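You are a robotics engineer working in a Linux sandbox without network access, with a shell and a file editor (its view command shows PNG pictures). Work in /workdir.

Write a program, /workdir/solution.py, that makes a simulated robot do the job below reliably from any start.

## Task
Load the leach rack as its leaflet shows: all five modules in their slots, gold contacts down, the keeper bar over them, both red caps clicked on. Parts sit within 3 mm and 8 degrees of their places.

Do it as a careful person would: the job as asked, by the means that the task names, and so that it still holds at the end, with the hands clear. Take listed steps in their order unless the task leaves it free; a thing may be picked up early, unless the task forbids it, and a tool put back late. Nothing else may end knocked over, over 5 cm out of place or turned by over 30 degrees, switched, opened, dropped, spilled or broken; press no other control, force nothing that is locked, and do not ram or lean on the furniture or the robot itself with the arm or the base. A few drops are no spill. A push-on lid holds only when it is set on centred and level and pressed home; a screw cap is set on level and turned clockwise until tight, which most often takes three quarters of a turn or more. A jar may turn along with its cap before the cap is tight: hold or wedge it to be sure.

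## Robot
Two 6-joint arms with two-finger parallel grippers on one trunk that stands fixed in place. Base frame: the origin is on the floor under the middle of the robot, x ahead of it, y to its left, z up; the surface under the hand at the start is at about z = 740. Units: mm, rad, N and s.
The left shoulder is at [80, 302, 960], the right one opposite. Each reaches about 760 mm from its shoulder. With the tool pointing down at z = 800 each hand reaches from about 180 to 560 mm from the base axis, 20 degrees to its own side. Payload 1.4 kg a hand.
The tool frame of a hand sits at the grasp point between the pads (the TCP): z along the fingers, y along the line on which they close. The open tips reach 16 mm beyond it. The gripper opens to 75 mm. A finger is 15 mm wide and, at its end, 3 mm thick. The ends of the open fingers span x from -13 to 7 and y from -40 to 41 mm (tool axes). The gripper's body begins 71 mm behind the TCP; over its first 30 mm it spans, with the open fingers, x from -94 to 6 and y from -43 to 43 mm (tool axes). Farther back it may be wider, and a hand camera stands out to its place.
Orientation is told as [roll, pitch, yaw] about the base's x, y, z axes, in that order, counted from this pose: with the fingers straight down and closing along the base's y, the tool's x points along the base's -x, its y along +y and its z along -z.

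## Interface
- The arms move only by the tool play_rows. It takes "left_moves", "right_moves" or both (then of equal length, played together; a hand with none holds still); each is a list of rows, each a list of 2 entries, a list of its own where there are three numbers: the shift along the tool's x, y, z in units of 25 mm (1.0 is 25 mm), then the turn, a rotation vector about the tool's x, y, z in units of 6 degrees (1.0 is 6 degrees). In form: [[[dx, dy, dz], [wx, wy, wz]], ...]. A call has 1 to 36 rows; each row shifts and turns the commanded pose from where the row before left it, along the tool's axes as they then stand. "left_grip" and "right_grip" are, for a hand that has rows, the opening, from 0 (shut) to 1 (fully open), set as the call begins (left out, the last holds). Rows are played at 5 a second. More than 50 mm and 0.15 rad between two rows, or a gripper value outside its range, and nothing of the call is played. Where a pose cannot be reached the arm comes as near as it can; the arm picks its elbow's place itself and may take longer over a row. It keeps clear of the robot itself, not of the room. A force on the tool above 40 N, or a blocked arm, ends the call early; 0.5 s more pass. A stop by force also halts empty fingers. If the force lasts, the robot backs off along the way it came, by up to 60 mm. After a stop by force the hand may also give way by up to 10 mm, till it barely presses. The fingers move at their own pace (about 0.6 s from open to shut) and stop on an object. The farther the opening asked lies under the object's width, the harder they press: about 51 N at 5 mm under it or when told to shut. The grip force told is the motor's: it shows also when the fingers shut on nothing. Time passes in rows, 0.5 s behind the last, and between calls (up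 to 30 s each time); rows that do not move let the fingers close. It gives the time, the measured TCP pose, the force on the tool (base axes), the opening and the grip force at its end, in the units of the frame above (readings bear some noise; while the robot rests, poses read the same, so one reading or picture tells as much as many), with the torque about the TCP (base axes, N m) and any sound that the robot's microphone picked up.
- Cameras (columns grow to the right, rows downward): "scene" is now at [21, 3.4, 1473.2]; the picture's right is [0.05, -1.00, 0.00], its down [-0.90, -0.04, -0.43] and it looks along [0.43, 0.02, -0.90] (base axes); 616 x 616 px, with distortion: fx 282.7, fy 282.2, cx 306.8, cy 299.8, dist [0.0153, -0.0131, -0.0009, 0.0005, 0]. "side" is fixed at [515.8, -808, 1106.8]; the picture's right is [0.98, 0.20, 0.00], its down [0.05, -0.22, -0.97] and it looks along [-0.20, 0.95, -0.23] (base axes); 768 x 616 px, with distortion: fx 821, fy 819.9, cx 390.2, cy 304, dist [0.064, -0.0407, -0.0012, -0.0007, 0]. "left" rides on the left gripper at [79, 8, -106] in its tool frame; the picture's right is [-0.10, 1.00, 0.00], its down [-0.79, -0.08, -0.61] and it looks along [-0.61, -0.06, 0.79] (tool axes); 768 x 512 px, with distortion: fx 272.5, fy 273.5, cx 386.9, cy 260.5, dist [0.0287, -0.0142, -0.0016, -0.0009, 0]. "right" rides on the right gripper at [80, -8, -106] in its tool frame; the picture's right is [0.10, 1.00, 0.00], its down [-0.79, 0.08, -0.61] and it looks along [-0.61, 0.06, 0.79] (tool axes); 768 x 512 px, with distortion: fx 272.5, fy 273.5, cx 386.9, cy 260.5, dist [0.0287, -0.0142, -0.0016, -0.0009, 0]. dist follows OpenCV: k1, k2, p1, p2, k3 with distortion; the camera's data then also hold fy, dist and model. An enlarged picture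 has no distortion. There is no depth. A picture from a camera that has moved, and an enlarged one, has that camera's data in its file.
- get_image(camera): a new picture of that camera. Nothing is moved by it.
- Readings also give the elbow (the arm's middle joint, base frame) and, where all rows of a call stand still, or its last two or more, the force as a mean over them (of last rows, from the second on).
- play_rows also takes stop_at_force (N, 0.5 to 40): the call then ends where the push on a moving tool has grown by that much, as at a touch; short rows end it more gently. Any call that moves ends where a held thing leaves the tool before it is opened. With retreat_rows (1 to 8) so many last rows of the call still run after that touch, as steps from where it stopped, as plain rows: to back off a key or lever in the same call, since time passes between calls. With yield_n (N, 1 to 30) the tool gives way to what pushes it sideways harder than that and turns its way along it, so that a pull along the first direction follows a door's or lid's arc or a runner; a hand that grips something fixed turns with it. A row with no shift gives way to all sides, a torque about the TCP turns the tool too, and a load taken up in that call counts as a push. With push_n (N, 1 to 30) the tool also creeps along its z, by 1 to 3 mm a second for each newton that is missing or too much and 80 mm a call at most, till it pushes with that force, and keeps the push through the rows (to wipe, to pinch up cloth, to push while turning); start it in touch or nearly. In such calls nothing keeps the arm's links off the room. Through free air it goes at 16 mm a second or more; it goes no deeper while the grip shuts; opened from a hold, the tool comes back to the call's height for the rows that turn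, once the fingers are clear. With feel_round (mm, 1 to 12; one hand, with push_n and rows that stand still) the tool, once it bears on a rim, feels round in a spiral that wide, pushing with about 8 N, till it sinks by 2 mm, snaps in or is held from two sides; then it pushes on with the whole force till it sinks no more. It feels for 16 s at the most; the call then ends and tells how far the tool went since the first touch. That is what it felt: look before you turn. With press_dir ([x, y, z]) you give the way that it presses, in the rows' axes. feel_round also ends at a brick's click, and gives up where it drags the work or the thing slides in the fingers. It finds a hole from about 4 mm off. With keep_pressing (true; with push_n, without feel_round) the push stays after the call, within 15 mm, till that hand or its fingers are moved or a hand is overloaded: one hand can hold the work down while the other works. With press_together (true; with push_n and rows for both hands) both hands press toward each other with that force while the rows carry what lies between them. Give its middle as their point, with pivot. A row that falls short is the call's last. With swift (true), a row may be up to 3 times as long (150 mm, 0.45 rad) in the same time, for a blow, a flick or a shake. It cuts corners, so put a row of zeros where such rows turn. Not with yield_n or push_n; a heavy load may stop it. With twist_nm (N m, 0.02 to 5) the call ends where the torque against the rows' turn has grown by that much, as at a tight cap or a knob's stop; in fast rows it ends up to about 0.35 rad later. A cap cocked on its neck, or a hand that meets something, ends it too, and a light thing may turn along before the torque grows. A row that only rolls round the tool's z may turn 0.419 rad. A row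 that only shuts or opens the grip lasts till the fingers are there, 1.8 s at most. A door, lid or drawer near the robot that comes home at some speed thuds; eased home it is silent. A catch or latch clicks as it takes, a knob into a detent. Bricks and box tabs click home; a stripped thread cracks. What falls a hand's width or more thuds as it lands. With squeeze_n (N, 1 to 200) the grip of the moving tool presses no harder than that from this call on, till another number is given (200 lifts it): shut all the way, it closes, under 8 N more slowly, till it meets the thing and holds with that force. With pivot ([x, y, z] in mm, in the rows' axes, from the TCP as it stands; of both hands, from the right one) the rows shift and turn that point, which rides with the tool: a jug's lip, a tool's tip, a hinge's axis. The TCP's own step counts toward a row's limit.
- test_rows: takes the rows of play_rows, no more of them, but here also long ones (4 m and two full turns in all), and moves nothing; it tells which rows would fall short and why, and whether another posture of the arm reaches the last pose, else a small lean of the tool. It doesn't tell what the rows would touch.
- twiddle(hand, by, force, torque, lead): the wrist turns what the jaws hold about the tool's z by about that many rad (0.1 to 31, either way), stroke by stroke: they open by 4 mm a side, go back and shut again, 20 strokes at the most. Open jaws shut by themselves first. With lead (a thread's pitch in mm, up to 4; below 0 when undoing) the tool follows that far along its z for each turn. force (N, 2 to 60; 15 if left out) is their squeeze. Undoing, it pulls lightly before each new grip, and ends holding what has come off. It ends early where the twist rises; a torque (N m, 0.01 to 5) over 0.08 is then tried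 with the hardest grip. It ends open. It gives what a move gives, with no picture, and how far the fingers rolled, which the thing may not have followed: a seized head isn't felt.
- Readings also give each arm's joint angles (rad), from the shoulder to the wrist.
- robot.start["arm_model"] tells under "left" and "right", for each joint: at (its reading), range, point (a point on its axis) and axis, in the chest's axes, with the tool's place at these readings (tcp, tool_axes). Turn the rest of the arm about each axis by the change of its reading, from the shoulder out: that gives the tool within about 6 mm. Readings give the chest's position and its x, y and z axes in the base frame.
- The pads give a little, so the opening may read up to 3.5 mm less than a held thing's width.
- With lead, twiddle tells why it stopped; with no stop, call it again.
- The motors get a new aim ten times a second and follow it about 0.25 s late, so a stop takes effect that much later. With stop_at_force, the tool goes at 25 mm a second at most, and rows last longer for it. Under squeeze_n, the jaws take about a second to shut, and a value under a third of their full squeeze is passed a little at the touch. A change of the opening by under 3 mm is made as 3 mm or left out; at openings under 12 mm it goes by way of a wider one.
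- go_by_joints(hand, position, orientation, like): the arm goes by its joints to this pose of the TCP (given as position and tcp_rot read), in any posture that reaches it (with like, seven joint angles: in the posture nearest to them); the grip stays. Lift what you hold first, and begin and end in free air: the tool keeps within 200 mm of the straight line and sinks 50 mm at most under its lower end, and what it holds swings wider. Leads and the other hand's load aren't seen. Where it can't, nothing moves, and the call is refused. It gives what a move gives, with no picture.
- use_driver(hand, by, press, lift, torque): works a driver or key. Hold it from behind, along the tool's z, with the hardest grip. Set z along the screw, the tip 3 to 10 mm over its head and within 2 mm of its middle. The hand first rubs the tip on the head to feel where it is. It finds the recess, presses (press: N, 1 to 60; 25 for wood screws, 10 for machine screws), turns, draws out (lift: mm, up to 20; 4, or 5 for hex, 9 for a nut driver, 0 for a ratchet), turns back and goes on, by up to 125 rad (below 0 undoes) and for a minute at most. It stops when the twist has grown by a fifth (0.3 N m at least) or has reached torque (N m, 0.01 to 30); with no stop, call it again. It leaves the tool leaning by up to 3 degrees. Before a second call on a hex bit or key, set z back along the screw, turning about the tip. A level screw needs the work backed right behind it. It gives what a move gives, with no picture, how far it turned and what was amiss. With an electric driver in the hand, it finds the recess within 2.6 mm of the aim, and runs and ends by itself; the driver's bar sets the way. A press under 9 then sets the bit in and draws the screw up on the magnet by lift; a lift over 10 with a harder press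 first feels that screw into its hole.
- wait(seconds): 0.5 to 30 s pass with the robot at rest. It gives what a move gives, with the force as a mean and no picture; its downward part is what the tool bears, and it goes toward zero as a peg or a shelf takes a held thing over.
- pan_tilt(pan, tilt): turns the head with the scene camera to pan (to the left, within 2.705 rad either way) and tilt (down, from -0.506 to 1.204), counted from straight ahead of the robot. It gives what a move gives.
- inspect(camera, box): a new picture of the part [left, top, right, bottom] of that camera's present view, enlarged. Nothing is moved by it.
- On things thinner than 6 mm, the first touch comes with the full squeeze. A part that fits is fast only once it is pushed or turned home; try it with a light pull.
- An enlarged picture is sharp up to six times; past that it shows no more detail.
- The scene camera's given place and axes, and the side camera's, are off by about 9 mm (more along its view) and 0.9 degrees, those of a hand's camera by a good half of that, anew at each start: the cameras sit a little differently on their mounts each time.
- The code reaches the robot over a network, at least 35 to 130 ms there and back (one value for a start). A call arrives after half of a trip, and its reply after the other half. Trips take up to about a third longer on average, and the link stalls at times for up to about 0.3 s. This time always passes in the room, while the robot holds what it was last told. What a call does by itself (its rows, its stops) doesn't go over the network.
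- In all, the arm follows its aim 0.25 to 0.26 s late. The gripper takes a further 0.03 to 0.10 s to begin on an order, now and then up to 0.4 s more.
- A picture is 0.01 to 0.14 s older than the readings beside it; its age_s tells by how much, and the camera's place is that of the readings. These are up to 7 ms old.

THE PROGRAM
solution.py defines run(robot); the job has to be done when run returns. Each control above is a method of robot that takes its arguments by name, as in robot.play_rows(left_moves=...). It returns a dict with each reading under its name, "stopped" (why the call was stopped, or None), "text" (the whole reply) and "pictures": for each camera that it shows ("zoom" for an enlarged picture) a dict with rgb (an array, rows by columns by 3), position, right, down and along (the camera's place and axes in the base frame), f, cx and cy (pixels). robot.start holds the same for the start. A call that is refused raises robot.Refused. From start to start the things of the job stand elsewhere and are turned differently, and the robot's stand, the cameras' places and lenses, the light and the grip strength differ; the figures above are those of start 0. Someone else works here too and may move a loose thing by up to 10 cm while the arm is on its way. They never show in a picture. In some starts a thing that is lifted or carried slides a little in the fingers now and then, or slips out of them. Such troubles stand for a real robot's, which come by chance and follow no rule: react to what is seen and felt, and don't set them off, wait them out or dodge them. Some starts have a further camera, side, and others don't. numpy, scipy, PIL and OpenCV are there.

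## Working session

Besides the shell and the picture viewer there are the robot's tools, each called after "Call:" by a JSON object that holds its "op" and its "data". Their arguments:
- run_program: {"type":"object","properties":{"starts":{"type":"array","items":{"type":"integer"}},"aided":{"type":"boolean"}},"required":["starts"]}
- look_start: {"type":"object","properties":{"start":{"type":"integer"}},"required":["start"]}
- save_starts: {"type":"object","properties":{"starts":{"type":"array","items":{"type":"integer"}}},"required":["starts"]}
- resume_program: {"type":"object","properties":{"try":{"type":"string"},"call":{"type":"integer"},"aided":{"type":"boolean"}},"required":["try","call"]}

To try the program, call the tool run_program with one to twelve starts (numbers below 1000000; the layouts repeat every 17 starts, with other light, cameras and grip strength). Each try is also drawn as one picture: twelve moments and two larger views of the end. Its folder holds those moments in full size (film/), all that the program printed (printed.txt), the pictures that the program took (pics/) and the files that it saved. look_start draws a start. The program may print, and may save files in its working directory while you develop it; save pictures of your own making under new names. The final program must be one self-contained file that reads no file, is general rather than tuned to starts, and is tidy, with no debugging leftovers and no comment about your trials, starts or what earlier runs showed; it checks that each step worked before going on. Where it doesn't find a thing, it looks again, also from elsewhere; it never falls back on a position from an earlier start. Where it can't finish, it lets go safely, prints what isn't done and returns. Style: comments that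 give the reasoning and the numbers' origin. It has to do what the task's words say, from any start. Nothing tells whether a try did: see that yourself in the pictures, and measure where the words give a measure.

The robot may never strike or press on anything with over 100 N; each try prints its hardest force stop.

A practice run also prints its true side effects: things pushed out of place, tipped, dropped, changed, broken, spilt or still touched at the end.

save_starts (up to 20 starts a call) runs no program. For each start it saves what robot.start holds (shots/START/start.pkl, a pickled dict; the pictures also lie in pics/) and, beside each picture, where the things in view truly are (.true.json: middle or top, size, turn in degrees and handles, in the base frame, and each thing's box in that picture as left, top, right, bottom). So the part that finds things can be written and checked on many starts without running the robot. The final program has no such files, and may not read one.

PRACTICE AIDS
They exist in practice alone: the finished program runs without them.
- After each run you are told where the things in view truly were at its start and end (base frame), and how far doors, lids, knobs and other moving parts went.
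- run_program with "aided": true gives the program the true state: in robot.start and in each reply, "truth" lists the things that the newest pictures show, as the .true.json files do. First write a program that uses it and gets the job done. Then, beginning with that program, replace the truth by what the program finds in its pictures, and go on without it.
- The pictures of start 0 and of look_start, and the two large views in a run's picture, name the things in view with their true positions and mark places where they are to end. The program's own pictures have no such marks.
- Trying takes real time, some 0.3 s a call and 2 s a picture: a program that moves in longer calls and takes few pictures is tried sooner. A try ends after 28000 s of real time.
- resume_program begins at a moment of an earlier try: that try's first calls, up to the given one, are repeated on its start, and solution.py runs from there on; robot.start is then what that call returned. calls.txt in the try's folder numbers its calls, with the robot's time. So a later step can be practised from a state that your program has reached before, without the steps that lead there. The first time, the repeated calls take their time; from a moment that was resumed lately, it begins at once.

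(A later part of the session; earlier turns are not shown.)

Call:
{"op": "run_program", "data": {"starts": [5013,5014,5015,5016,5017,5018,5019,5020,5023,5026,5028,5033]}}

```text
start 5013: the program ran to its end; ended at 346 s after 203 calls; force stops 0; side effects: none; picture: runs/056_start5013/film.png
truly, at the start (base frame, mm): scrap module middle [440.0, 205.0, 764.0], turned 0.0 degrees; laptop scrap module middle [480.0, -60.0, 763.0], turned 0.0 degrees; scrap module middle [440.0, 250.0, 764.0], turned 0.0 degrees; laptop scrap module middle [480.0, -105.0, 763.0], turned 0.0 degrees; scrap module middle [440.0, 295.0, 764.0], turned 0.0 degrees; keeper bar middle [470.0, -162.0, 762.0], turned -90.0 degrees; post cap middle [412.0, -41.0, 756.0], turned -77.0 degrees; post cap middle [350.0, 1.0, 756.0], turned -84.0 degrees; folded scrub top middle [459.0, -374.0, 769.0], turned -89.0 degrees; folded scrub top middle [476.0, -369.0, 749.0], turned -91.0 degrees; blue scrub top middle [470.0, 535.0, 758.0], its own corners (two of the hem, then the upper outer ends) [[387.0, 731.0, 742.0], [254.0, 380.0, 741.0], [563.0, 314.0, 741.0], [531.0, 813.0, 747.0]], the middle of its top edge [585.0, 535.0, 752.0], 38% lying open; rack kit board middle [440.0, 70.0, 749.0], turned -90.0 degrees; leach rack middle [470.0, 70.0, 776.0], turned -90.0 degrees
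truly, at the end (base frame, mm): scrap module middle [514.0, 70.0, 771.0], turned -90.0 degrees; laptop scrap module middle [493.0, 70.0, 771.0], turned -90.0 degrees; scrap module middle [470.0, 69.0, 771.0], turned -90.0 degrees; laptop scrap module middle [449.0, 70.0, 771.0], turned 90.0 degrees; scrap module middle [427.0, 70.0, 771.0], turned -90.0 degrees; keeper bar middle [470.0, 70.0, 801.0], turned -90.0 degrees; post cap middle [402.0, 70.0, 804.0], turned -71.0 degrees; post cap middle [538.0, 70.0, 804.0], turned -139.0 degrees; folded scrub top middle [459.0, -374.0, 769.0], turned -89.0 degrees; blue scrub top middle [470.0, 535.0, 758.0], its own corners (two of the hem, then the upper outer ends) [[387.0, 731.0, 742.0], [254.0, 380.0, 741.0], [562.0, 313.0, 740.0], [531.0, 813.0, 747.0]], the middle of its top edge [585.0, 535.0, 752.0], 38% lying open; folded scrub top middle [476.0, -369.0, 749.0], turned -91.0 degrees; rack kit board middle [440.0, 70.0, 749.0], turned -90.0 degrees
The rack is loaded: five modules, the keeper bar and both caps.

start 5014: the program ran to its end; ended at 369 s after 235 calls; force stops 0; side effects: none; picture: runs/056_start5014/film.png
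truly, at the start (base frame, mm): scrap module middle [390.0, 155.0, 764.0], turned 0.0 degrees; laptop scrap module middle [430.0, -110.0, 763.0], turned 0.0 degrees; scrap module middle [390.0, 200.0, 764.0], turned 0.0 degrees; laptop scrap module middle [430.0, -155.0, 763.0], turned 0.0 degrees; scrap module middle [390.0, 245.0, 764.0], turned 0.0 degrees; keeper bar middle [420.0, -212.0, 762.0], turned -90.0 degrees; post cap middle [292.0, 11.0, 756.0], turned -36.0 degrees; post cap middle [408.0, -79.0, 756.0], turned 70.0 degrees; folded scrub top middle [409.0, -424.0, 769.0], turned -89.0 degrees; folded scrub top middle [426.0, -419.0, 749.0], turned -91.0 degrees; blue scrub top middle [420.0, 485.0, 758.0], its own corners (two of the hem, then the upper outer ends) [[337.0, 681.0, 742.0], [204.0, 330.0, 741.0], [513.0, 264.0, 741.0], [481.0, 763.0, 747.0]], the middle of its top edge [535.0, 486.0, 752.0], 38% lying open; rack kit board middle [390.0, 20.0, 749.0], turned -90.0 degrees; leach rack middle [420.0, 20.0, 776.0], turned -90.0 degrees
truly, at the end (base frame, mm): scrap module middle [465.0, 20.0, 772.0], turned -90.0 degrees; laptop scrap module middle [399.0, 20.0, 772.0], turned 90.0 degrees; scrap module middle [421.0, 20.0, 772.0], turned -90.0 degrees; laptop scrap module middle [442.0, 19.0, 772.0], turned 90.0 degrees; scrap module middle [377.0, 20.0, 772.0], turned -90.0 degrees; keeper bar middle [421.0, 20.0, 802.0], turned -90.0 degrees; post cap middle [488.0, 20.0, 804.0], turned 40.0 degrees; post cap middle [352.0, 20.0, 804.0], turned 76.0 degrees; folded scrub top middle [409.0, -424.0, 769.0], turned -89.0 degrees; blue scrub top middle [420.0, 485.0, 758.0], its own corners (two of the hem, then the upper outer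 ends) [[337.0, 681.0, 742.0], [204.0, 330.0, 741.0], [511.0, 264.0, 740.0], [481.0, 763.0, 747.0]], the middle of its top edge [535.0, 486.0, 752.0], 38% lying open; folded scrub top middle [426.0, -419.0, 749.0], turned -91.0 degrees; green scrub top middle [667.0, 505.0, 757.0], its own corners (two of the hem, then the upper outer ends) [[889.0, 312.0, 742.0], [825.0, 689.0, 742.0], [561.0, 778.0, 747.0], [575.0, 301.0, 744.0]], the middle of its top edge [552.0, 515.0, 742.0], 37% lying open
The rack is loaded: five modules, the keeper bar and both caps.

start 5015: the program ran to its end; ended at 371 s after 225 calls; force stops 0; side effects: none; picture: runs/056_start5015/film.png
truly, at the start (base frame, mm): scrap module middle [390.0, 205.0, 764.0], turned 0.0 degrees; laptop scrap module middle [430.0, -60.0, 763.0], turned 0.0 degrees; scrap module middle [390.0, 250.0, 764.0], turned 0.0 degrees; laptop scrap module middle [430.0, -105.0, 763.0], turned 0.0 degrees; scrap module middle [390.0, 295.0, 764.0], turned 0.0 degrees; keeper bar middle [275.0, -80.0, 762.0], turned -7.0 degrees; post cap middle [358.0, -68.0, 756.0], turned 126.0 degrees; post cap middle [308.0, 134.0, 757.0], turned 171.0 degrees; rack kit board middle [390.0, 70.0, 749.0], turned -90.0 degrees; leach rack middle [420.0, 70.0, 776.0], turned -90.0 degrees; blue scrub top middle [420.0, 535.0, 758.0], its own corners (two of the hem, then the upper outer ends) [[337.0, 731.0, 742.0], [204.0, 380.0, 741.0], [513.0, 314.0, 741.0], [481.0, 813.0, 747.0]], the middle of its top edge [535.0, 535.0, 752.0], 38% lying open; leach rack leaflet middle [676.0, 70.0, 873.0], turned -80.0 degrees
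truly, at the end (base frame, mm): scrap module middle [464.0, 70.0, 772.0], turned -90.0 degrees; laptop scrap module middle [442.0, 70.0, 772.0], turned -90.0 degrees; scrap module middle [420.0, 70.0, 772.0], turned -90.0 degrees; laptop scrap module middle [398.0, 69.0, 772.0], turned 90.0 degrees; scrap module middle [376.0, 70.0, 772.0], turned -90.0 degrees; keeper bar middle [421.0, 69.0, 802.0], turned 90.0 degrees; post cap middle [488.0, 70.0, 804.0], turned 166.0 degrees; post cap middle [352.0, 70.0, 804.0], turned -113.0 degrees; folded scrub top middle [409.0, -374.0, 769.0], turned -89.0 degrees; blue scrub top middle [420.0, 535.0, 758.0], its own corners (two of the hem, then the upper outer ends) [[337.0, 731.0, 742.0], [204.0, 380.0, 741.0], [512.0, 313.0, 740.0], [481.0, 813.0, 747.0]], the middle of its top edge [535.0, 535.0, 752.0], 38% lying open; folded scrub top middle [426.0, -369.0, 749.0], turned -91.0 degrees; rack kit board middle [390.0, 70.0, 750.0], turned -90.0 degrees; leach rack middle [420.0, 70.0, 777.0], turned -90.0 degrees; green scrub top middle [667.0, 554.0, 757.0], its own corners (two of the hem, then the upper outer ends) [[889.0, 362.0, 742.0], [825.0, 738.0, 742.0], [562.0, 827.0, 747.0], [575.0, 350.0, 744.0]], the middle of its top edge [552.0, 564.0, 742.0], 37% lying open
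The rack is loaded: five modules, the keeper bar and both caps.

start 5016: the program ran to its end; ended at 559 s after 297 calls; force stops 0; side effects: none; picture: runs/056_start5016/film.png
truly, at the start (base frame, mm): scrap module middle [490.0, 55.0, 764.0], turned 0.0 degrees; laptop scrap module middle [530.0, -210.0, 763.0], turned 0.0 degrees; scrap module middle [490.0, 100.0, 764.0], turned 0.0 degrees; laptop scrap module middle [530.0, -255.0, 763.0], turned 0.0 degrees; scrap module middle [490.0, 145.0, 764.0], turned 0.0 degrees; keeper bar middle [343.0, -215.0, 760.0], turned 23.0 degrees; post cap middle [643.0, -287.0, 748.0], turned -87.0 degrees; post cap middle [445.0, -289.0, 756.0], turned -164.0 degrees; folded scrub top middle [509.0, -524.0, 769.0], turned -89.0 degrees; folded scrub top middle [526.0, -519.0, 749.0], turned -91.0 degrees; rack kit board middle [490.0, -80.0, 749.0], turned -90.0 degrees; leach rack middle [520.0, -80.0, 776.0], turned -90.0 degrees; blue scrub top middle [520.0, 385.0, 758.0], its own corners (two of the hem, then the upper outer ends) [[437.0, 581.0, 742.0], [304.0, 230.0, 741.0], [613.0, 164.0, 741.0], [581.0, 663.0, 747.0]], the middle of its top edge [635.0, 385.0, 752.0], 38% lying open
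truly, at the end (base frame, mm): scrap module middle [565.0, -80.0, 771.0], turned 90.0 degrees; laptop scrap module middle [499.0, -80.0, 771.0], turned 90.0 degrees; scrap module middle [521.0, -81.0, 771.0], turned 90.0 degrees; laptop scrap module middle [543.0, -80.0, 771.0], turned 90.0 degrees; scrap module middle [477.0, -81.0, 771.0], turned -90.0 degrees; keeper bar middle [521.0, -81.0, 801.0], turned -90.0 degrees; post cap middle [453.0, -80.0, 804.0], turned -24.0 degrees; post cap middle [589.0, -80.0, 804.0], turned 123.0 degrees; folded scrub top middle [509.0, -524.0, 769.0], turned -89.0 degrees; folded scrub top middle [526.0, -519.0, 749.0], turned -91.0 degrees; blue scrub top middle [521.0, 385.0, 758.0], its own corners (two of the hem, then the upper outer ends) [[437.0, 581.0, 742.0], [304.0, 230.0, 741.0], [612.0, 163.0, 740.0], [581.0, 663.0, 747.0]], the middle of its top edge [635.0, 385.0, 752.0], 38% lying open
Trying again: the cap is not where it was.
The rack is loaded: five modules, the keeper bar and both caps.

start 5017: the program ran to its end; ended at 343 s after 200 calls; force stops 0; side effects: none; picture: runs/056_start5017/film.png
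truly, at the start (base frame, mm): scrap module middle [440.0, 105.0, 764.0], turned 0.0 degrees; laptop scrap module middle [480.0, -160.0, 763.0], turned 0.0 degrees; scrap module middle [440.0, 150.0, 764.0], turned 0.0 degrees; laptop scrap module middle [480.0, -205.0, 763.0], turned 0.0 degrees; scrap module middle [440.0, 195.0, 764.0], turned 0.0 degrees; keeper bar middle [470.0, -262.0, 762.0], turned -90.0 degrees; post cap middle [355.0, 33.0, 757.0], turned 178.0 degrees; post cap middle [321.0, -119.0, 756.0], turned 122.0 degrees; folded scrub top middle [459.0, -474.0, 769.0], turned -89.0 degrees; folded scrub top middle [476.0, -469.0, 749.0], turned -91.0 degrees; blue scrub top middle [470.0, 435.0, 758.0], its own corners (two of the hem, then the upper outer ends) [[387.0, 631.0, 742.0], [254.0, 280.0, 741.0], [563.0, 214.0, 741.0], [531.0, 713.0, 747.0]], the middle of its top edge [585.0, 436.0, 752.0], 38% lying open; rack kit board middle [440.0, -30.0, 749.0], turned -90.0 degrees; leach rack middle [470.0, -30.0, 776.0], turned -90.0 degrees
truly, at the end (base frame, mm): scrap module middle [515.0, -31.0, 771.0], turned 90.0 degrees; laptop scrap module middle [493.0, -30.0, 771.0], turned 90.0 degrees; scrap module middle [471.0, -31.0, 771.0], turned -90.0 degrees; laptop scrap module middle [449.0, -30.0, 771.0], turned 90.0 degrees; scrap module middle [427.0, -31.0, 771.0], turned -90.0 degrees; keeper bar middle [471.0, -30.0, 801.0], turned -90.0 degrees; post cap middle [538.0, -30.0, 804.0], turned -153.0 degrees; post cap middle [402.0, -30.0, 804.0], turned 66.0 degrees; folded scrub top middle [459.0, -474.0, 769.0], turned -89.0 degrees; folded scrub top middle [476.0, -469.0, 749.0], turned -91.0 degrees; blue scrub top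 middle [470.0, 435.0, 758.0], its own corners (two of the hem, then the upper outer ends) [[387.0, 631.0, 742.0], [254.0, 280.0, 741.0], [561.0, 214.0, 740.0], [531.0, 713.0, 747.0]], the middle of its top edge [585.0, 436.0, 752.0], 38% lying open
The rack is loaded: five modules, the keeper bar and both caps.

start 5018: the program ran to its end; ended at 452 s after 285 calls; force stops 0; side effects: none; picture: runs/056_start5018/film.png
truly, at the start (base frame, mm): scrap module middle [540.0, 155.0, 764.0], turned 0.0 degrees; laptop scrap module middle [580.0, -110.0, 763.0], turned 0.0 degrees; scrap module middle [540.0, 200.0, 764.0], turned 0.0 degrees; laptop scrap module middle [580.0, -155.0, 763.0], turned 0.0 degrees; scrap module middle [540.0, 245.0, 764.0], turned 0.0 degrees; keeper bar middle [462.0, -157.0, 762.0], turned -50.0 degrees; post cap middle [424.0, -73.0, 756.0], turned 140.0 degrees; post cap middle [669.0, -88.0, 756.0], turned -89.0 degrees; folded scrub top middle [559.0, -424.0, 769.0], turned -89.0 degrees; folded scrub top middle [576.0, -419.0, 749.0], turned -91.0 degrees; rack kit board middle [540.0, 20.0, 749.0], turned -90.0 degrees; leach rack middle [570.0, 20.0, 776.0], turned -90.0 degrees
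truly, at the end (base frame, mm): scrap module middle [577.0, 18.0, 772.0], turned -91.0 degrees; laptop scrap module middle [511.0, 20.0, 772.0], turned 89.0 degrees; scrap module middle [489.0, 20.0, 772.0], turned -91.0 degrees; laptop scrap module middle [555.0, 18.0, 772.0], turned 89.0 degrees; scrap module middle [533.0, 19.0, 772.0], turned -91.0 degrees; keeper bar middle [533.0, 19.0, 802.0], turned -91.0 degrees; post cap middle [601.0, 18.0, 804.0], turned 169.0 degrees; post cap middle [465.0, 21.0, 804.0], turned -116.0 degrees; folded scrub top middle [559.0, -424.0, 769.0], turned -89.0 degrees; blue scrub top middle [570.0, 485.0, 758.0], its own corners (two of the hem, then the upper outer ends) [[487.0, 681.0, 742.0], [354.0, 330.0, 741.0], [663.0, 264.0, 740.0], [631.0, 763.0, 747.0]], the middle of its top edge [685.0, 485.0, 752.0], 38% lying open; folded scrub top middle [576.0, -419.0, 749.0], turned -91.0 degrees
The rack is loaded: five modules, the keeper bar and both caps.

start 5019: the program ran to its end; ended at 354 s after 205 calls; force stops 0; side effects: none; picture: runs/056_start5019/film.png
truly, at the start (base frame, mm): scrap module middle [440.0, 155.0, 764.0], turned 0.0 degrees; laptop scrap module middle [480.0, -110.0, 763.0], turned 0.0 degrees; scrap module middle [440.0, 200.0, 764.0], turned 0.0 degrees; laptop scrap module middle [480.0, -155.0, 763.0], turned 0.0 degrees; scrap module middle [440.0, 245.0, 764.0], turned 0.0 degrees; keeper bar middle [440.0, -208.0, 762.0], turned 86.0 degrees; post cap middle [402.0, -157.0, 756.0], turned 174.0 degrees; post cap middle [308.0, -21.0, 756.0], turned 44.0 degrees; folded scrub top middle [459.0, -424.0, 769.0], turned -89.0 degrees; folded scrub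 top middle [476.0, -419.0, 749.0], turned -91.0 degrees; rack kit board middle [440.0, 20.0, 749.0], turned -90.0 degrees; leach rack middle [470.0, 20.0, 776.0], turned -90.0 degrees; blue scrub top middle [470.0, 485.0, 758.0], its own corners (two of the hem, then the upper outer ends) [[387.0, 681.0, 742.0], [254.0, 330.0, 741.0], [563.0, 264.0, 741.0], [531.0, 763.0, 747.0]], the middle of its top edge [585.0, 485.0, 752.0], 38% lying open
truly, at the end (base frame, mm): scrap module middle [514.0, 19.0, 771.0], turned -90.0 degrees; laptop scrap module middle [492.0, 20.0, 771.0], turned 90.0 degrees; scrap module middle [470.0, 20.0, 771.0], turned -90.0 degrees; laptop scrap module middle [448.0, 20.0, 771.0], turned 90.0 degrees; scrap module middle [426.0, 19.0, 771.0], turned -90.0 degrees; keeper bar middle [470.0, 19.0, 801.0], turned 90.0 degrees; post cap middle [402.0, 20.0, 804.0], turned 149.0 degrees; post cap middle [538.0, 20.0, 804.0], turned 163.0 degrees; folded scrub top middle [459.0, -424.0, 769.0], turned -89.0 degrees; folded scrub top middle [476.0, -419.0, 749.0], turned -91.0 degrees; blue scrub top middle [470.0, 485.0, 758.0], its own corners (two of the hem, then the upper outer ends) [[387.0, 681.0, 742.0], [254.0, 330.0, 741.0], [562.0, 263.0, 740.0], [531.0, 763.0, 747.0]], the middle of its top edge [585.0, 485.0, 752.0], 38% lying open
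The rack is loaded: five modules, the keeper bar and both caps.

start 5020: the program ran to its end; ended at 360 s after 210 calls; force stops 0; side effects: none; picture: runs/056_start5020/film.png
truly, at the start (base frame, mm): scrap module middle [490.0, 55.0, 764.0], turned 0.0 degrees; laptop scrap module middle [530.0, -210.0, 763.0], turned 0.0 degrees; scrap module middle [490.0, 100.0, 764.0], turned 0.0 degrees; laptop scrap module middle [530.0, -255.0, 763.0], turned 0.0 degrees; scrap module middle [490.0, 145.0, 764.0], turned 0.0 degrees; keeper bar middle [520.0, -312.0, 762.0], turned -90.0 degrees; post cap middle [361.0, -302.0, 756.0], turned -145.0 degrees; post cap middle [414.0, -37.0, 757.0], turned 154.0 degrees; rack kit board middle [490.0, -80.0, 749.0], turned -90.0 degrees; leach rack middle [520.0, -80.0, 776.0], turned -90.0 degrees; blue scrub top middle [520.0, 385.0, 758.0], its own corners (two of the hem, then the upper outer ends) [[437.0, 581.0, 742.0], [304.0, 230.0, 741.0], [613.0, 164.0, 741.0], [581.0, 663.0, 747.0]], the middle of its top edge [635.0, 385.0, 752.0], 38% lying open; folded scrub top middle [509.0, -524.0, 769.0], turned -89.0 degrees; folded scrub top middle [526.0, -519.0, 749.0], turned -91.0 degrees
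truly, at the end (base frame, mm): scrap module middle [564.0, -81.0, 772.0], turned 90.0 degrees; laptop scrap module middle [498.0, -80.0, 772.0], turned 90.0 degrees; scrap module middle [520.0, -80.0, 772.0], turned 90.0 degrees; laptop scrap module middle [542.0, -80.0, 772.0], turned 90.0 degrees; scrap module middle [476.0, -80.0, 772.0], turned -90.0 degrees; keeper bar middle [520.0, -81.0, 802.0], turned -90.0 degrees; post cap middle [452.0, -80.0, 804.0], turned -162.0 degrees; post cap middle [588.0, -80.0, 804.0], turned 164.0 degrees; folded scrub top middle [509.0, -524.0, 769.0], turned -89.0 degrees; blue scrub top middle [520.0, 385.0, 758.0], its own corners (two of the hem, then the upper outer ends) [[437.0, 581.0, 742.0], [304.0, 230.0, 741.0], [613.0, 164.0, 740.0], [581.0, 663.0, 747.0]], the middle of its top edge [635.0, 385.0, 752.0], 38% lying open; folded scrub top middle [526.0, -519.0, 749.0], turned -91.0 degrees
The rack is loaded: five modules, the keeper bar and both caps.

start 5023: the program ran to its end; ended at 366 s after 228 calls; force stops 0; side effects: none; picture: runs/056_start5023/film.png
truly, at the start (base frame, mm): scrap module middle [440.0, 205.0, 764.0], turned 0.0 degrees; laptop scrap module middle [480.0, -60.0, 763.0], turned 0.0 degrees; scrap module middle [440.0, 250.0, 764.0], turned 0.0 degrees; laptop scrap module middle [480.0, -105.0, 763.0], turned 0.0 degrees; scrap module middle [440.0, 295.0, 764.0], turned 0.0 degrees; keeper bar middle [303.0, 108.0, 762.0], turned -139.0 degrees; post cap middle [539.0, 208.0, 757.0], turned 136.0 degrees; post cap middle [565.0, -58.0, 756.0], turned 44.0 degrees; folded scrub top middle [459.0, -374.0, 769.0], turned -89.0 degrees; folded scrub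 top middle [476.0, -369.0, 749.0], turned -91.0 degrees; rack kit board middle [440.0, 70.0, 749.0], turned -90.0 degrees; leach rack middle [470.0, 70.0, 776.0], turned -90.0 degrees; blue scrub top middle [470.0, 535.0, 758.0], its own corners (two of the hem, then the upper outer ends) [[387.0, 731.0, 742.0], [254.0, 380.0, 741.0], [563.0, 314.0, 741.0], [531.0, 813.0, 747.0]], the middle of its top edge [585.0, 535.0, 752.0], 38% lying open
truly, at the end (base frame, mm): scrap module middle [514.0, 70.0, 772.0], turned -90.0 degrees; laptop scrap module middle [492.0, 70.0, 772.0], turned -90.0 degrees; scrap module middle [470.0, 69.0, 772.0], turned -90.0 degrees; laptop scrap module middle [448.0, 69.0, 772.0], turned 90.0 degrees; scrap module middle [426.0, 69.0, 772.0], turned -90.0 degrees; keeper bar middle [471.0, 70.0, 802.0], turned -90.0 degrees; post cap middle [538.0, 70.0, 804.0], turned 117.0 degrees; post cap middle [402.0, 70.0, 804.0], turned 108.0 degrees; folded scrub top middle [459.0, -374.0, 769.0], turned -89.0 degrees; blue scrub top middle [470.0, 535.0, 758.0], its own corners (two of the hem, then the upper outer ends) [[387.0, 731.0, 742.0], [254.0, 380.0, 741.0], [562.0, 313.0, 740.0], [531.0, 813.0, 747.0]], the middle of its top edge [585.0, 535.0, 752.0], 38% lying open; folded scrub top middle [476.0, -369.0, 749.0], turned -91.0 degrees
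The rack is loaded: five modules, the keeper bar and both caps.

start 5026: the program ran to its end; ended at 405 s after 252 calls; force stops 0; side effects: none; picture: runs/056_start5026/film.png
truly, at the start (base frame, mm): scrap module middle [490.0, 105.0, 764.0], turned 0.0 degrees; laptop scrap module middle [530.0, -160.0, 763.0], turned 0.0 degrees; scrap module middle [490.0, 150.0, 764.0], turned 0.0 degrees; laptop scrap module middle [530.0, -205.0, 763.0], turned 0.0 degrees; scrap module middle [490.0, 195.0, 764.0], turned 0.0 degrees; keeper bar middle [356.0, -128.0, 762.0], turned 15.0 degrees; post cap middle [457.0, -200.0, 756.0], turned 125.0 degrees; post cap middle [340.0, -261.0, 748.0], turned -123.0 degrees; folded scrub top middle [509.0, -474.0, 769.0], turned -89.0 degrees; blue scrub top middle [520.0, 435.0, 758.0], its own corners (two of the hem, then the upper outer ends) [[437.0, 631.0, 742.0], [304.0, 280.0, 741.0], [612.0, 214.0, 741.0], [581.0, 713.0, 747.0]], the middle of its top edge [635.0, 436.0, 752.0], 38% lying open; folded scrub top middle [526.0, -469.0, 749.0], turned -91.0 degrees; rack kit board middle [490.0, -30.0, 749.0], turned -90.0 degrees; leach rack middle [520.0, -30.0, 776.0], turned -90.0 degrees
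truly, at the end (base frame, mm): scrap module middle [531.0, -33.0, 772.0], turned -90.0 degrees; laptop scrap module middle [465.0, -32.0, 772.0], turned 90.0 degrees; scrap module middle [487.0, -32.0, 772.0], turned -90.0 degrees; laptop scrap module middle [509.0, -33.0, 772.0], turned 90.0 degrees; scrap module middle [443.0, -33.0, 772.0], turned -90.0 degrees; keeper bar middle [487.0, -33.0, 802.0], turned -90.0 degrees; post cap middle [555.0, -32.0, 804.0], turned 50.0 degrees; post cap middle [419.0, -32.0, 804.0], turned -76.0 degrees; folded scrub top middle [509.0, -474.0, 769.0], turned -89.0 degrees; blue scrub top middle [520.0, 435.0, 758.0], its own corners (two of the hem, then the upper outer ends) [[437.0, 631.0, 742.0], [304.0, 280.0, 741.0], [612.0, 214.0, 740.0], [581.0, 713.0, 747.0]], the middle of its top edge [635.0, 436.0, 752.0], 38% lying open; folded scrub top middle [526.0, -469.0, 749.0], turned -91.0 degrees
The rack is loaded: five modules, the keeper bar and both caps.

start 5028: the program ran to its end; ended at 382 s after 230 calls; force stops 0; side effects: none; picture: runs/056_start5028/film.png
truly, at the start (base frame, mm): scrap module middle [390.0, 105.0, 764.0], turned 0.0 degrees; laptop scrap module middle [430.0, -160.0, 763.0], turned 0.0 degrees; scrap module middle [390.0, 150.0, 764.0], turned 0.0 degrees; laptop scrap module middle [430.0, -205.0, 763.0], turned 0.0 degrees; scrap module middle [390.0, 195.0, 764.0], turned 0.0 degrees; keeper bar middle [420.0, -262.0, 762.0], turned -90.0 degrees; post cap middle [286.0, -151.0, 756.0], turned -66.0 degrees; post cap middle [237.0, -111.0, 748.0], turned 97.0 degrees; rack kit board middle [390.0, -30.0, 749.0], turned -90.0 degrees; leach rack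 middle [420.0, -30.0, 776.0], turned -90.0 degrees; blue scrub top middle [420.0, 435.0, 758.0], its own corners (two of the hem, then the upper outer ends) [[337.0, 631.0, 742.0], [204.0, 280.0, 741.0], [513.0, 214.0, 741.0], [481.0, 713.0, 747.0]], the middle of its top edge [535.0, 435.0, 752.0], 38% lying open; leach rack leaflet middle [661.0, -13.0, 873.0], turned -89.0 degrees
truly, at the end (base frame, mm): scrap module middle [464.0, -31.0, 771.0], turned 90.0 degrees; laptop scrap module middle [442.0, -31.0, 771.0], turned 90.0 degrees; scrap module middle [420.0, -30.0, 771.0], turned -90.0 degrees; laptop scrap module middle [398.0, -31.0, 771.0], turned 90.0 degrees; scrap module middle [376.0, -30.0, 771.0], turned -90.0 degrees; keeper bar middle [420.0, -31.0, 801.0], turned -90.0 degrees; post cap middle [488.0, -30.0, 804.0], turned -138.0 degrees; post cap middle [352.0, -30.0, 804.0], turned 110.0 degrees; folded scrub top middle [409.0, -474.0, 769.0], turned -89.0 degrees; folded scrub top middle [426.0, -469.0, 749.0], turned -91.0 degrees; blue scrub top middle [420.0, 435.0, 758.0], its own corners (two of the hem, then the upper outer ends) [[337.0, 631.0, 742.0], [204.0, 280.0, 741.0], [512.0, 213.0, 740.0], [481.0, 713.0, 747.0]], the middle of its top edge [535.0, 435.0, 752.0], 38% lying open
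The rack is loaded: five modules, the keeper bar and both caps.

start 5033: the program ran to its end; ended at 547 s after 297 calls; force stops 0; side effects: none; picture: runs/056_start5033/film.png
truly, at the start (base frame, mm): scrap module middle [490.0, 55.0, 764.0], turned 0.0 degrees; laptop scrap module middle [530.0, -210.0, 763.0], turned 0.0 degrees; scrap module middle [490.0, 100.0, 764.0], turned 0.0 degrees; laptop scrap module middle [530.0, -255.0, 763.0], turned 0.0 degrees; scrap module middle [490.0, 145.0, 764.0], turned 0.0 degrees; keeper bar middle [343.0, -215.0, 760.0], turned 23.0 degrees; post cap middle [643.0, -287.0, 748.0], turned -87.0 degrees; post cap middle [445.0, -289.0, 756.0], turned -164.0 degrees; folded scrub top middle [509.0, -524.0, 769.0], turned -89.0 degrees; folded scrub top middle [526.0, -519.0, 749.0], turned -91.0 degrees; rack kit board middle [490.0, -80.0, 749.0], turned -90.0 degrees; leach rack middle [520.0, -80.0, 776.0], turned -90.0 degrees; blue scrub top middle [520.0, 385.0, 758.0], its own corners (two of the hem, then the upper outer ends) [[437.0, 581.0, 742.0], [304.0, 230.0, 741.0], [613.0, 164.0, 741.0], [581.0, 663.0, 747.0]], the middle of its top edge [635.0, 385.0, 752.0], 38% lying open
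truly, at the end (base frame, mm): scrap module middle [564.0, -80.0, 772.0], turned 90.0 degrees; laptop scrap module middle [498.0, -79.0, 772.0], turned 90.0 degrees; scrap module middle [520.0, -80.0, 772.0], turned 90.0 degrees; laptop scrap module middle [543.0, -81.0, 772.0], turned 90.0 degrees; scrap module middle [476.0, -81.0, 772.0], turned -90.0 degrees; keeper bar middle [521.0, -81.0, 802.0], turned -90.0 degrees; post cap middle [452.0, -80.0, 804.0], turned -102.0 degrees; post cap middle [588.0, -80.0, 804.0], turned 164.0 degrees; folded scrub top middle [509.0, -524.0, 769.0], turned -89.0 degrees; folded scrub top middle [526.0, -519.0, 749.0], turned -91.0 degrees; blue scrub top middle [520.0, 385.0, 758.0], its own corners (two of the hem, then the upper outer ends) [[437.0, 581.0, 742.0], [304.0, 230.0, 741.0], [612.0, 164.0, 740.0], [581.0, 663.0, 747.0]], the middle of its top edge [635.0, 385.0, 752.0], 38% lying open
Trying again: the cap is not where it was.
The rack is loaded: five modules, the keeper bar and both caps.
```

```bash
cd /workdir && md5sum solution.py final_055.py && python3 -m py_compile solution.py && wc -l solution.py && grep -n "open(\|pickle\|truth\|imwrite\|np.load\|np.save" solution.py | head; ls runs | tail -30; ls runs/056_start5033
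```

```text
40ffe218fcd19f6f93378c074571a47d  solution.py
40ffe218fcd19f6f93378c074571a47d  final_055.py
1675 solution.py
053_start4008
053_start4009
053_start4010
053_start4011
054_start4001
054_start4013
055_start5001
055_start5002
055_start5003
055_start5004
055_start5005
055_start5006
055_start5007
055_start5008
055_start5009
055_start5010
055_start5011
055_start5012
056_start5013
056_start5014
056_start5015
056_start5016
056_start5017
056_start5018
056_start5019
056_start5020
056_start5023
056_start5026
056_start5028
056_start5033
calls.txt
film
film.png
pics
printed.txt
solution.py
```

View /workdir/runs/056_start5033/film.png

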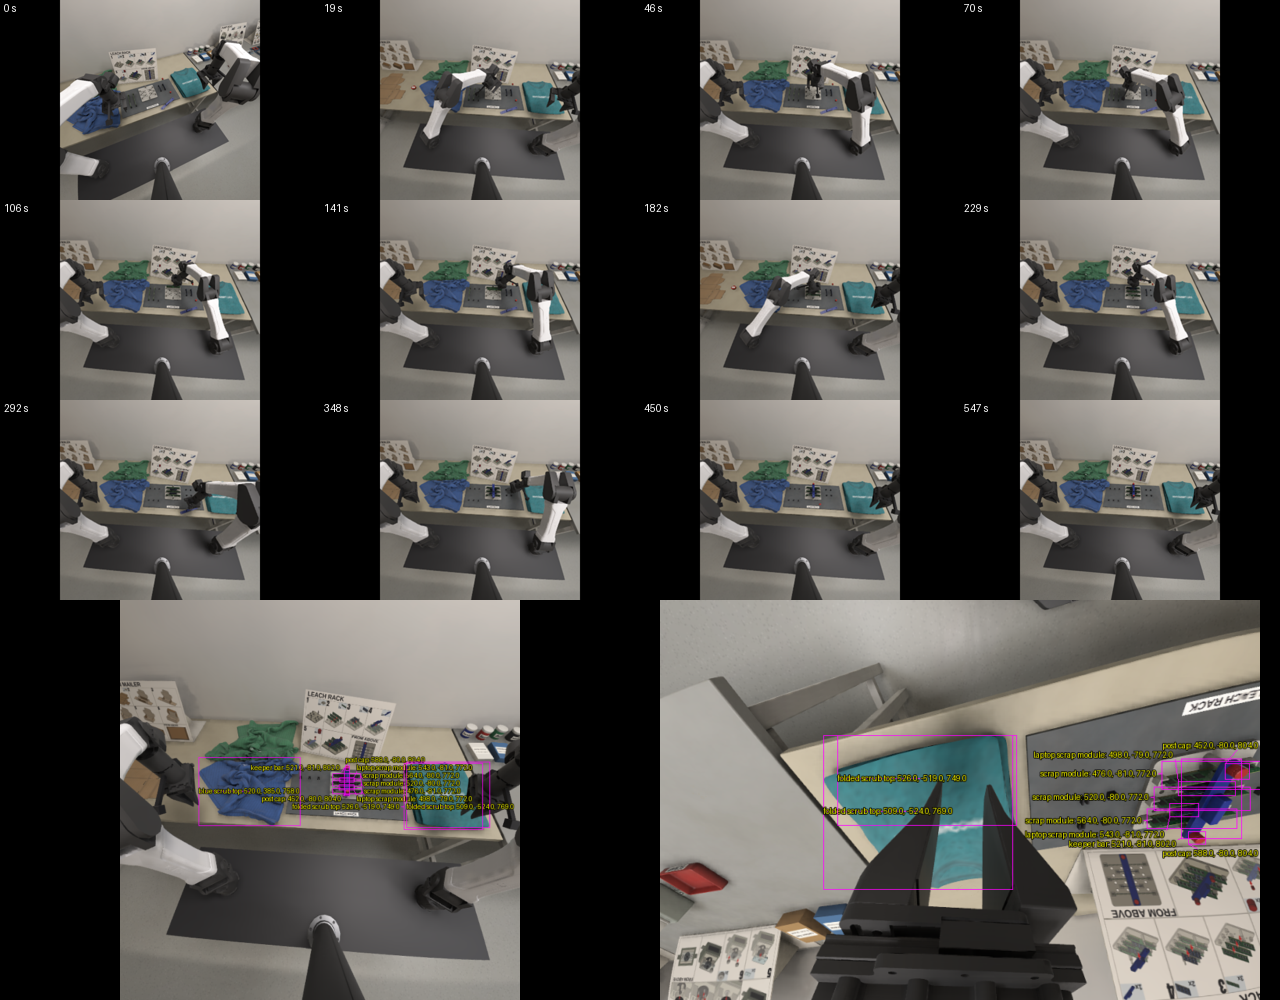

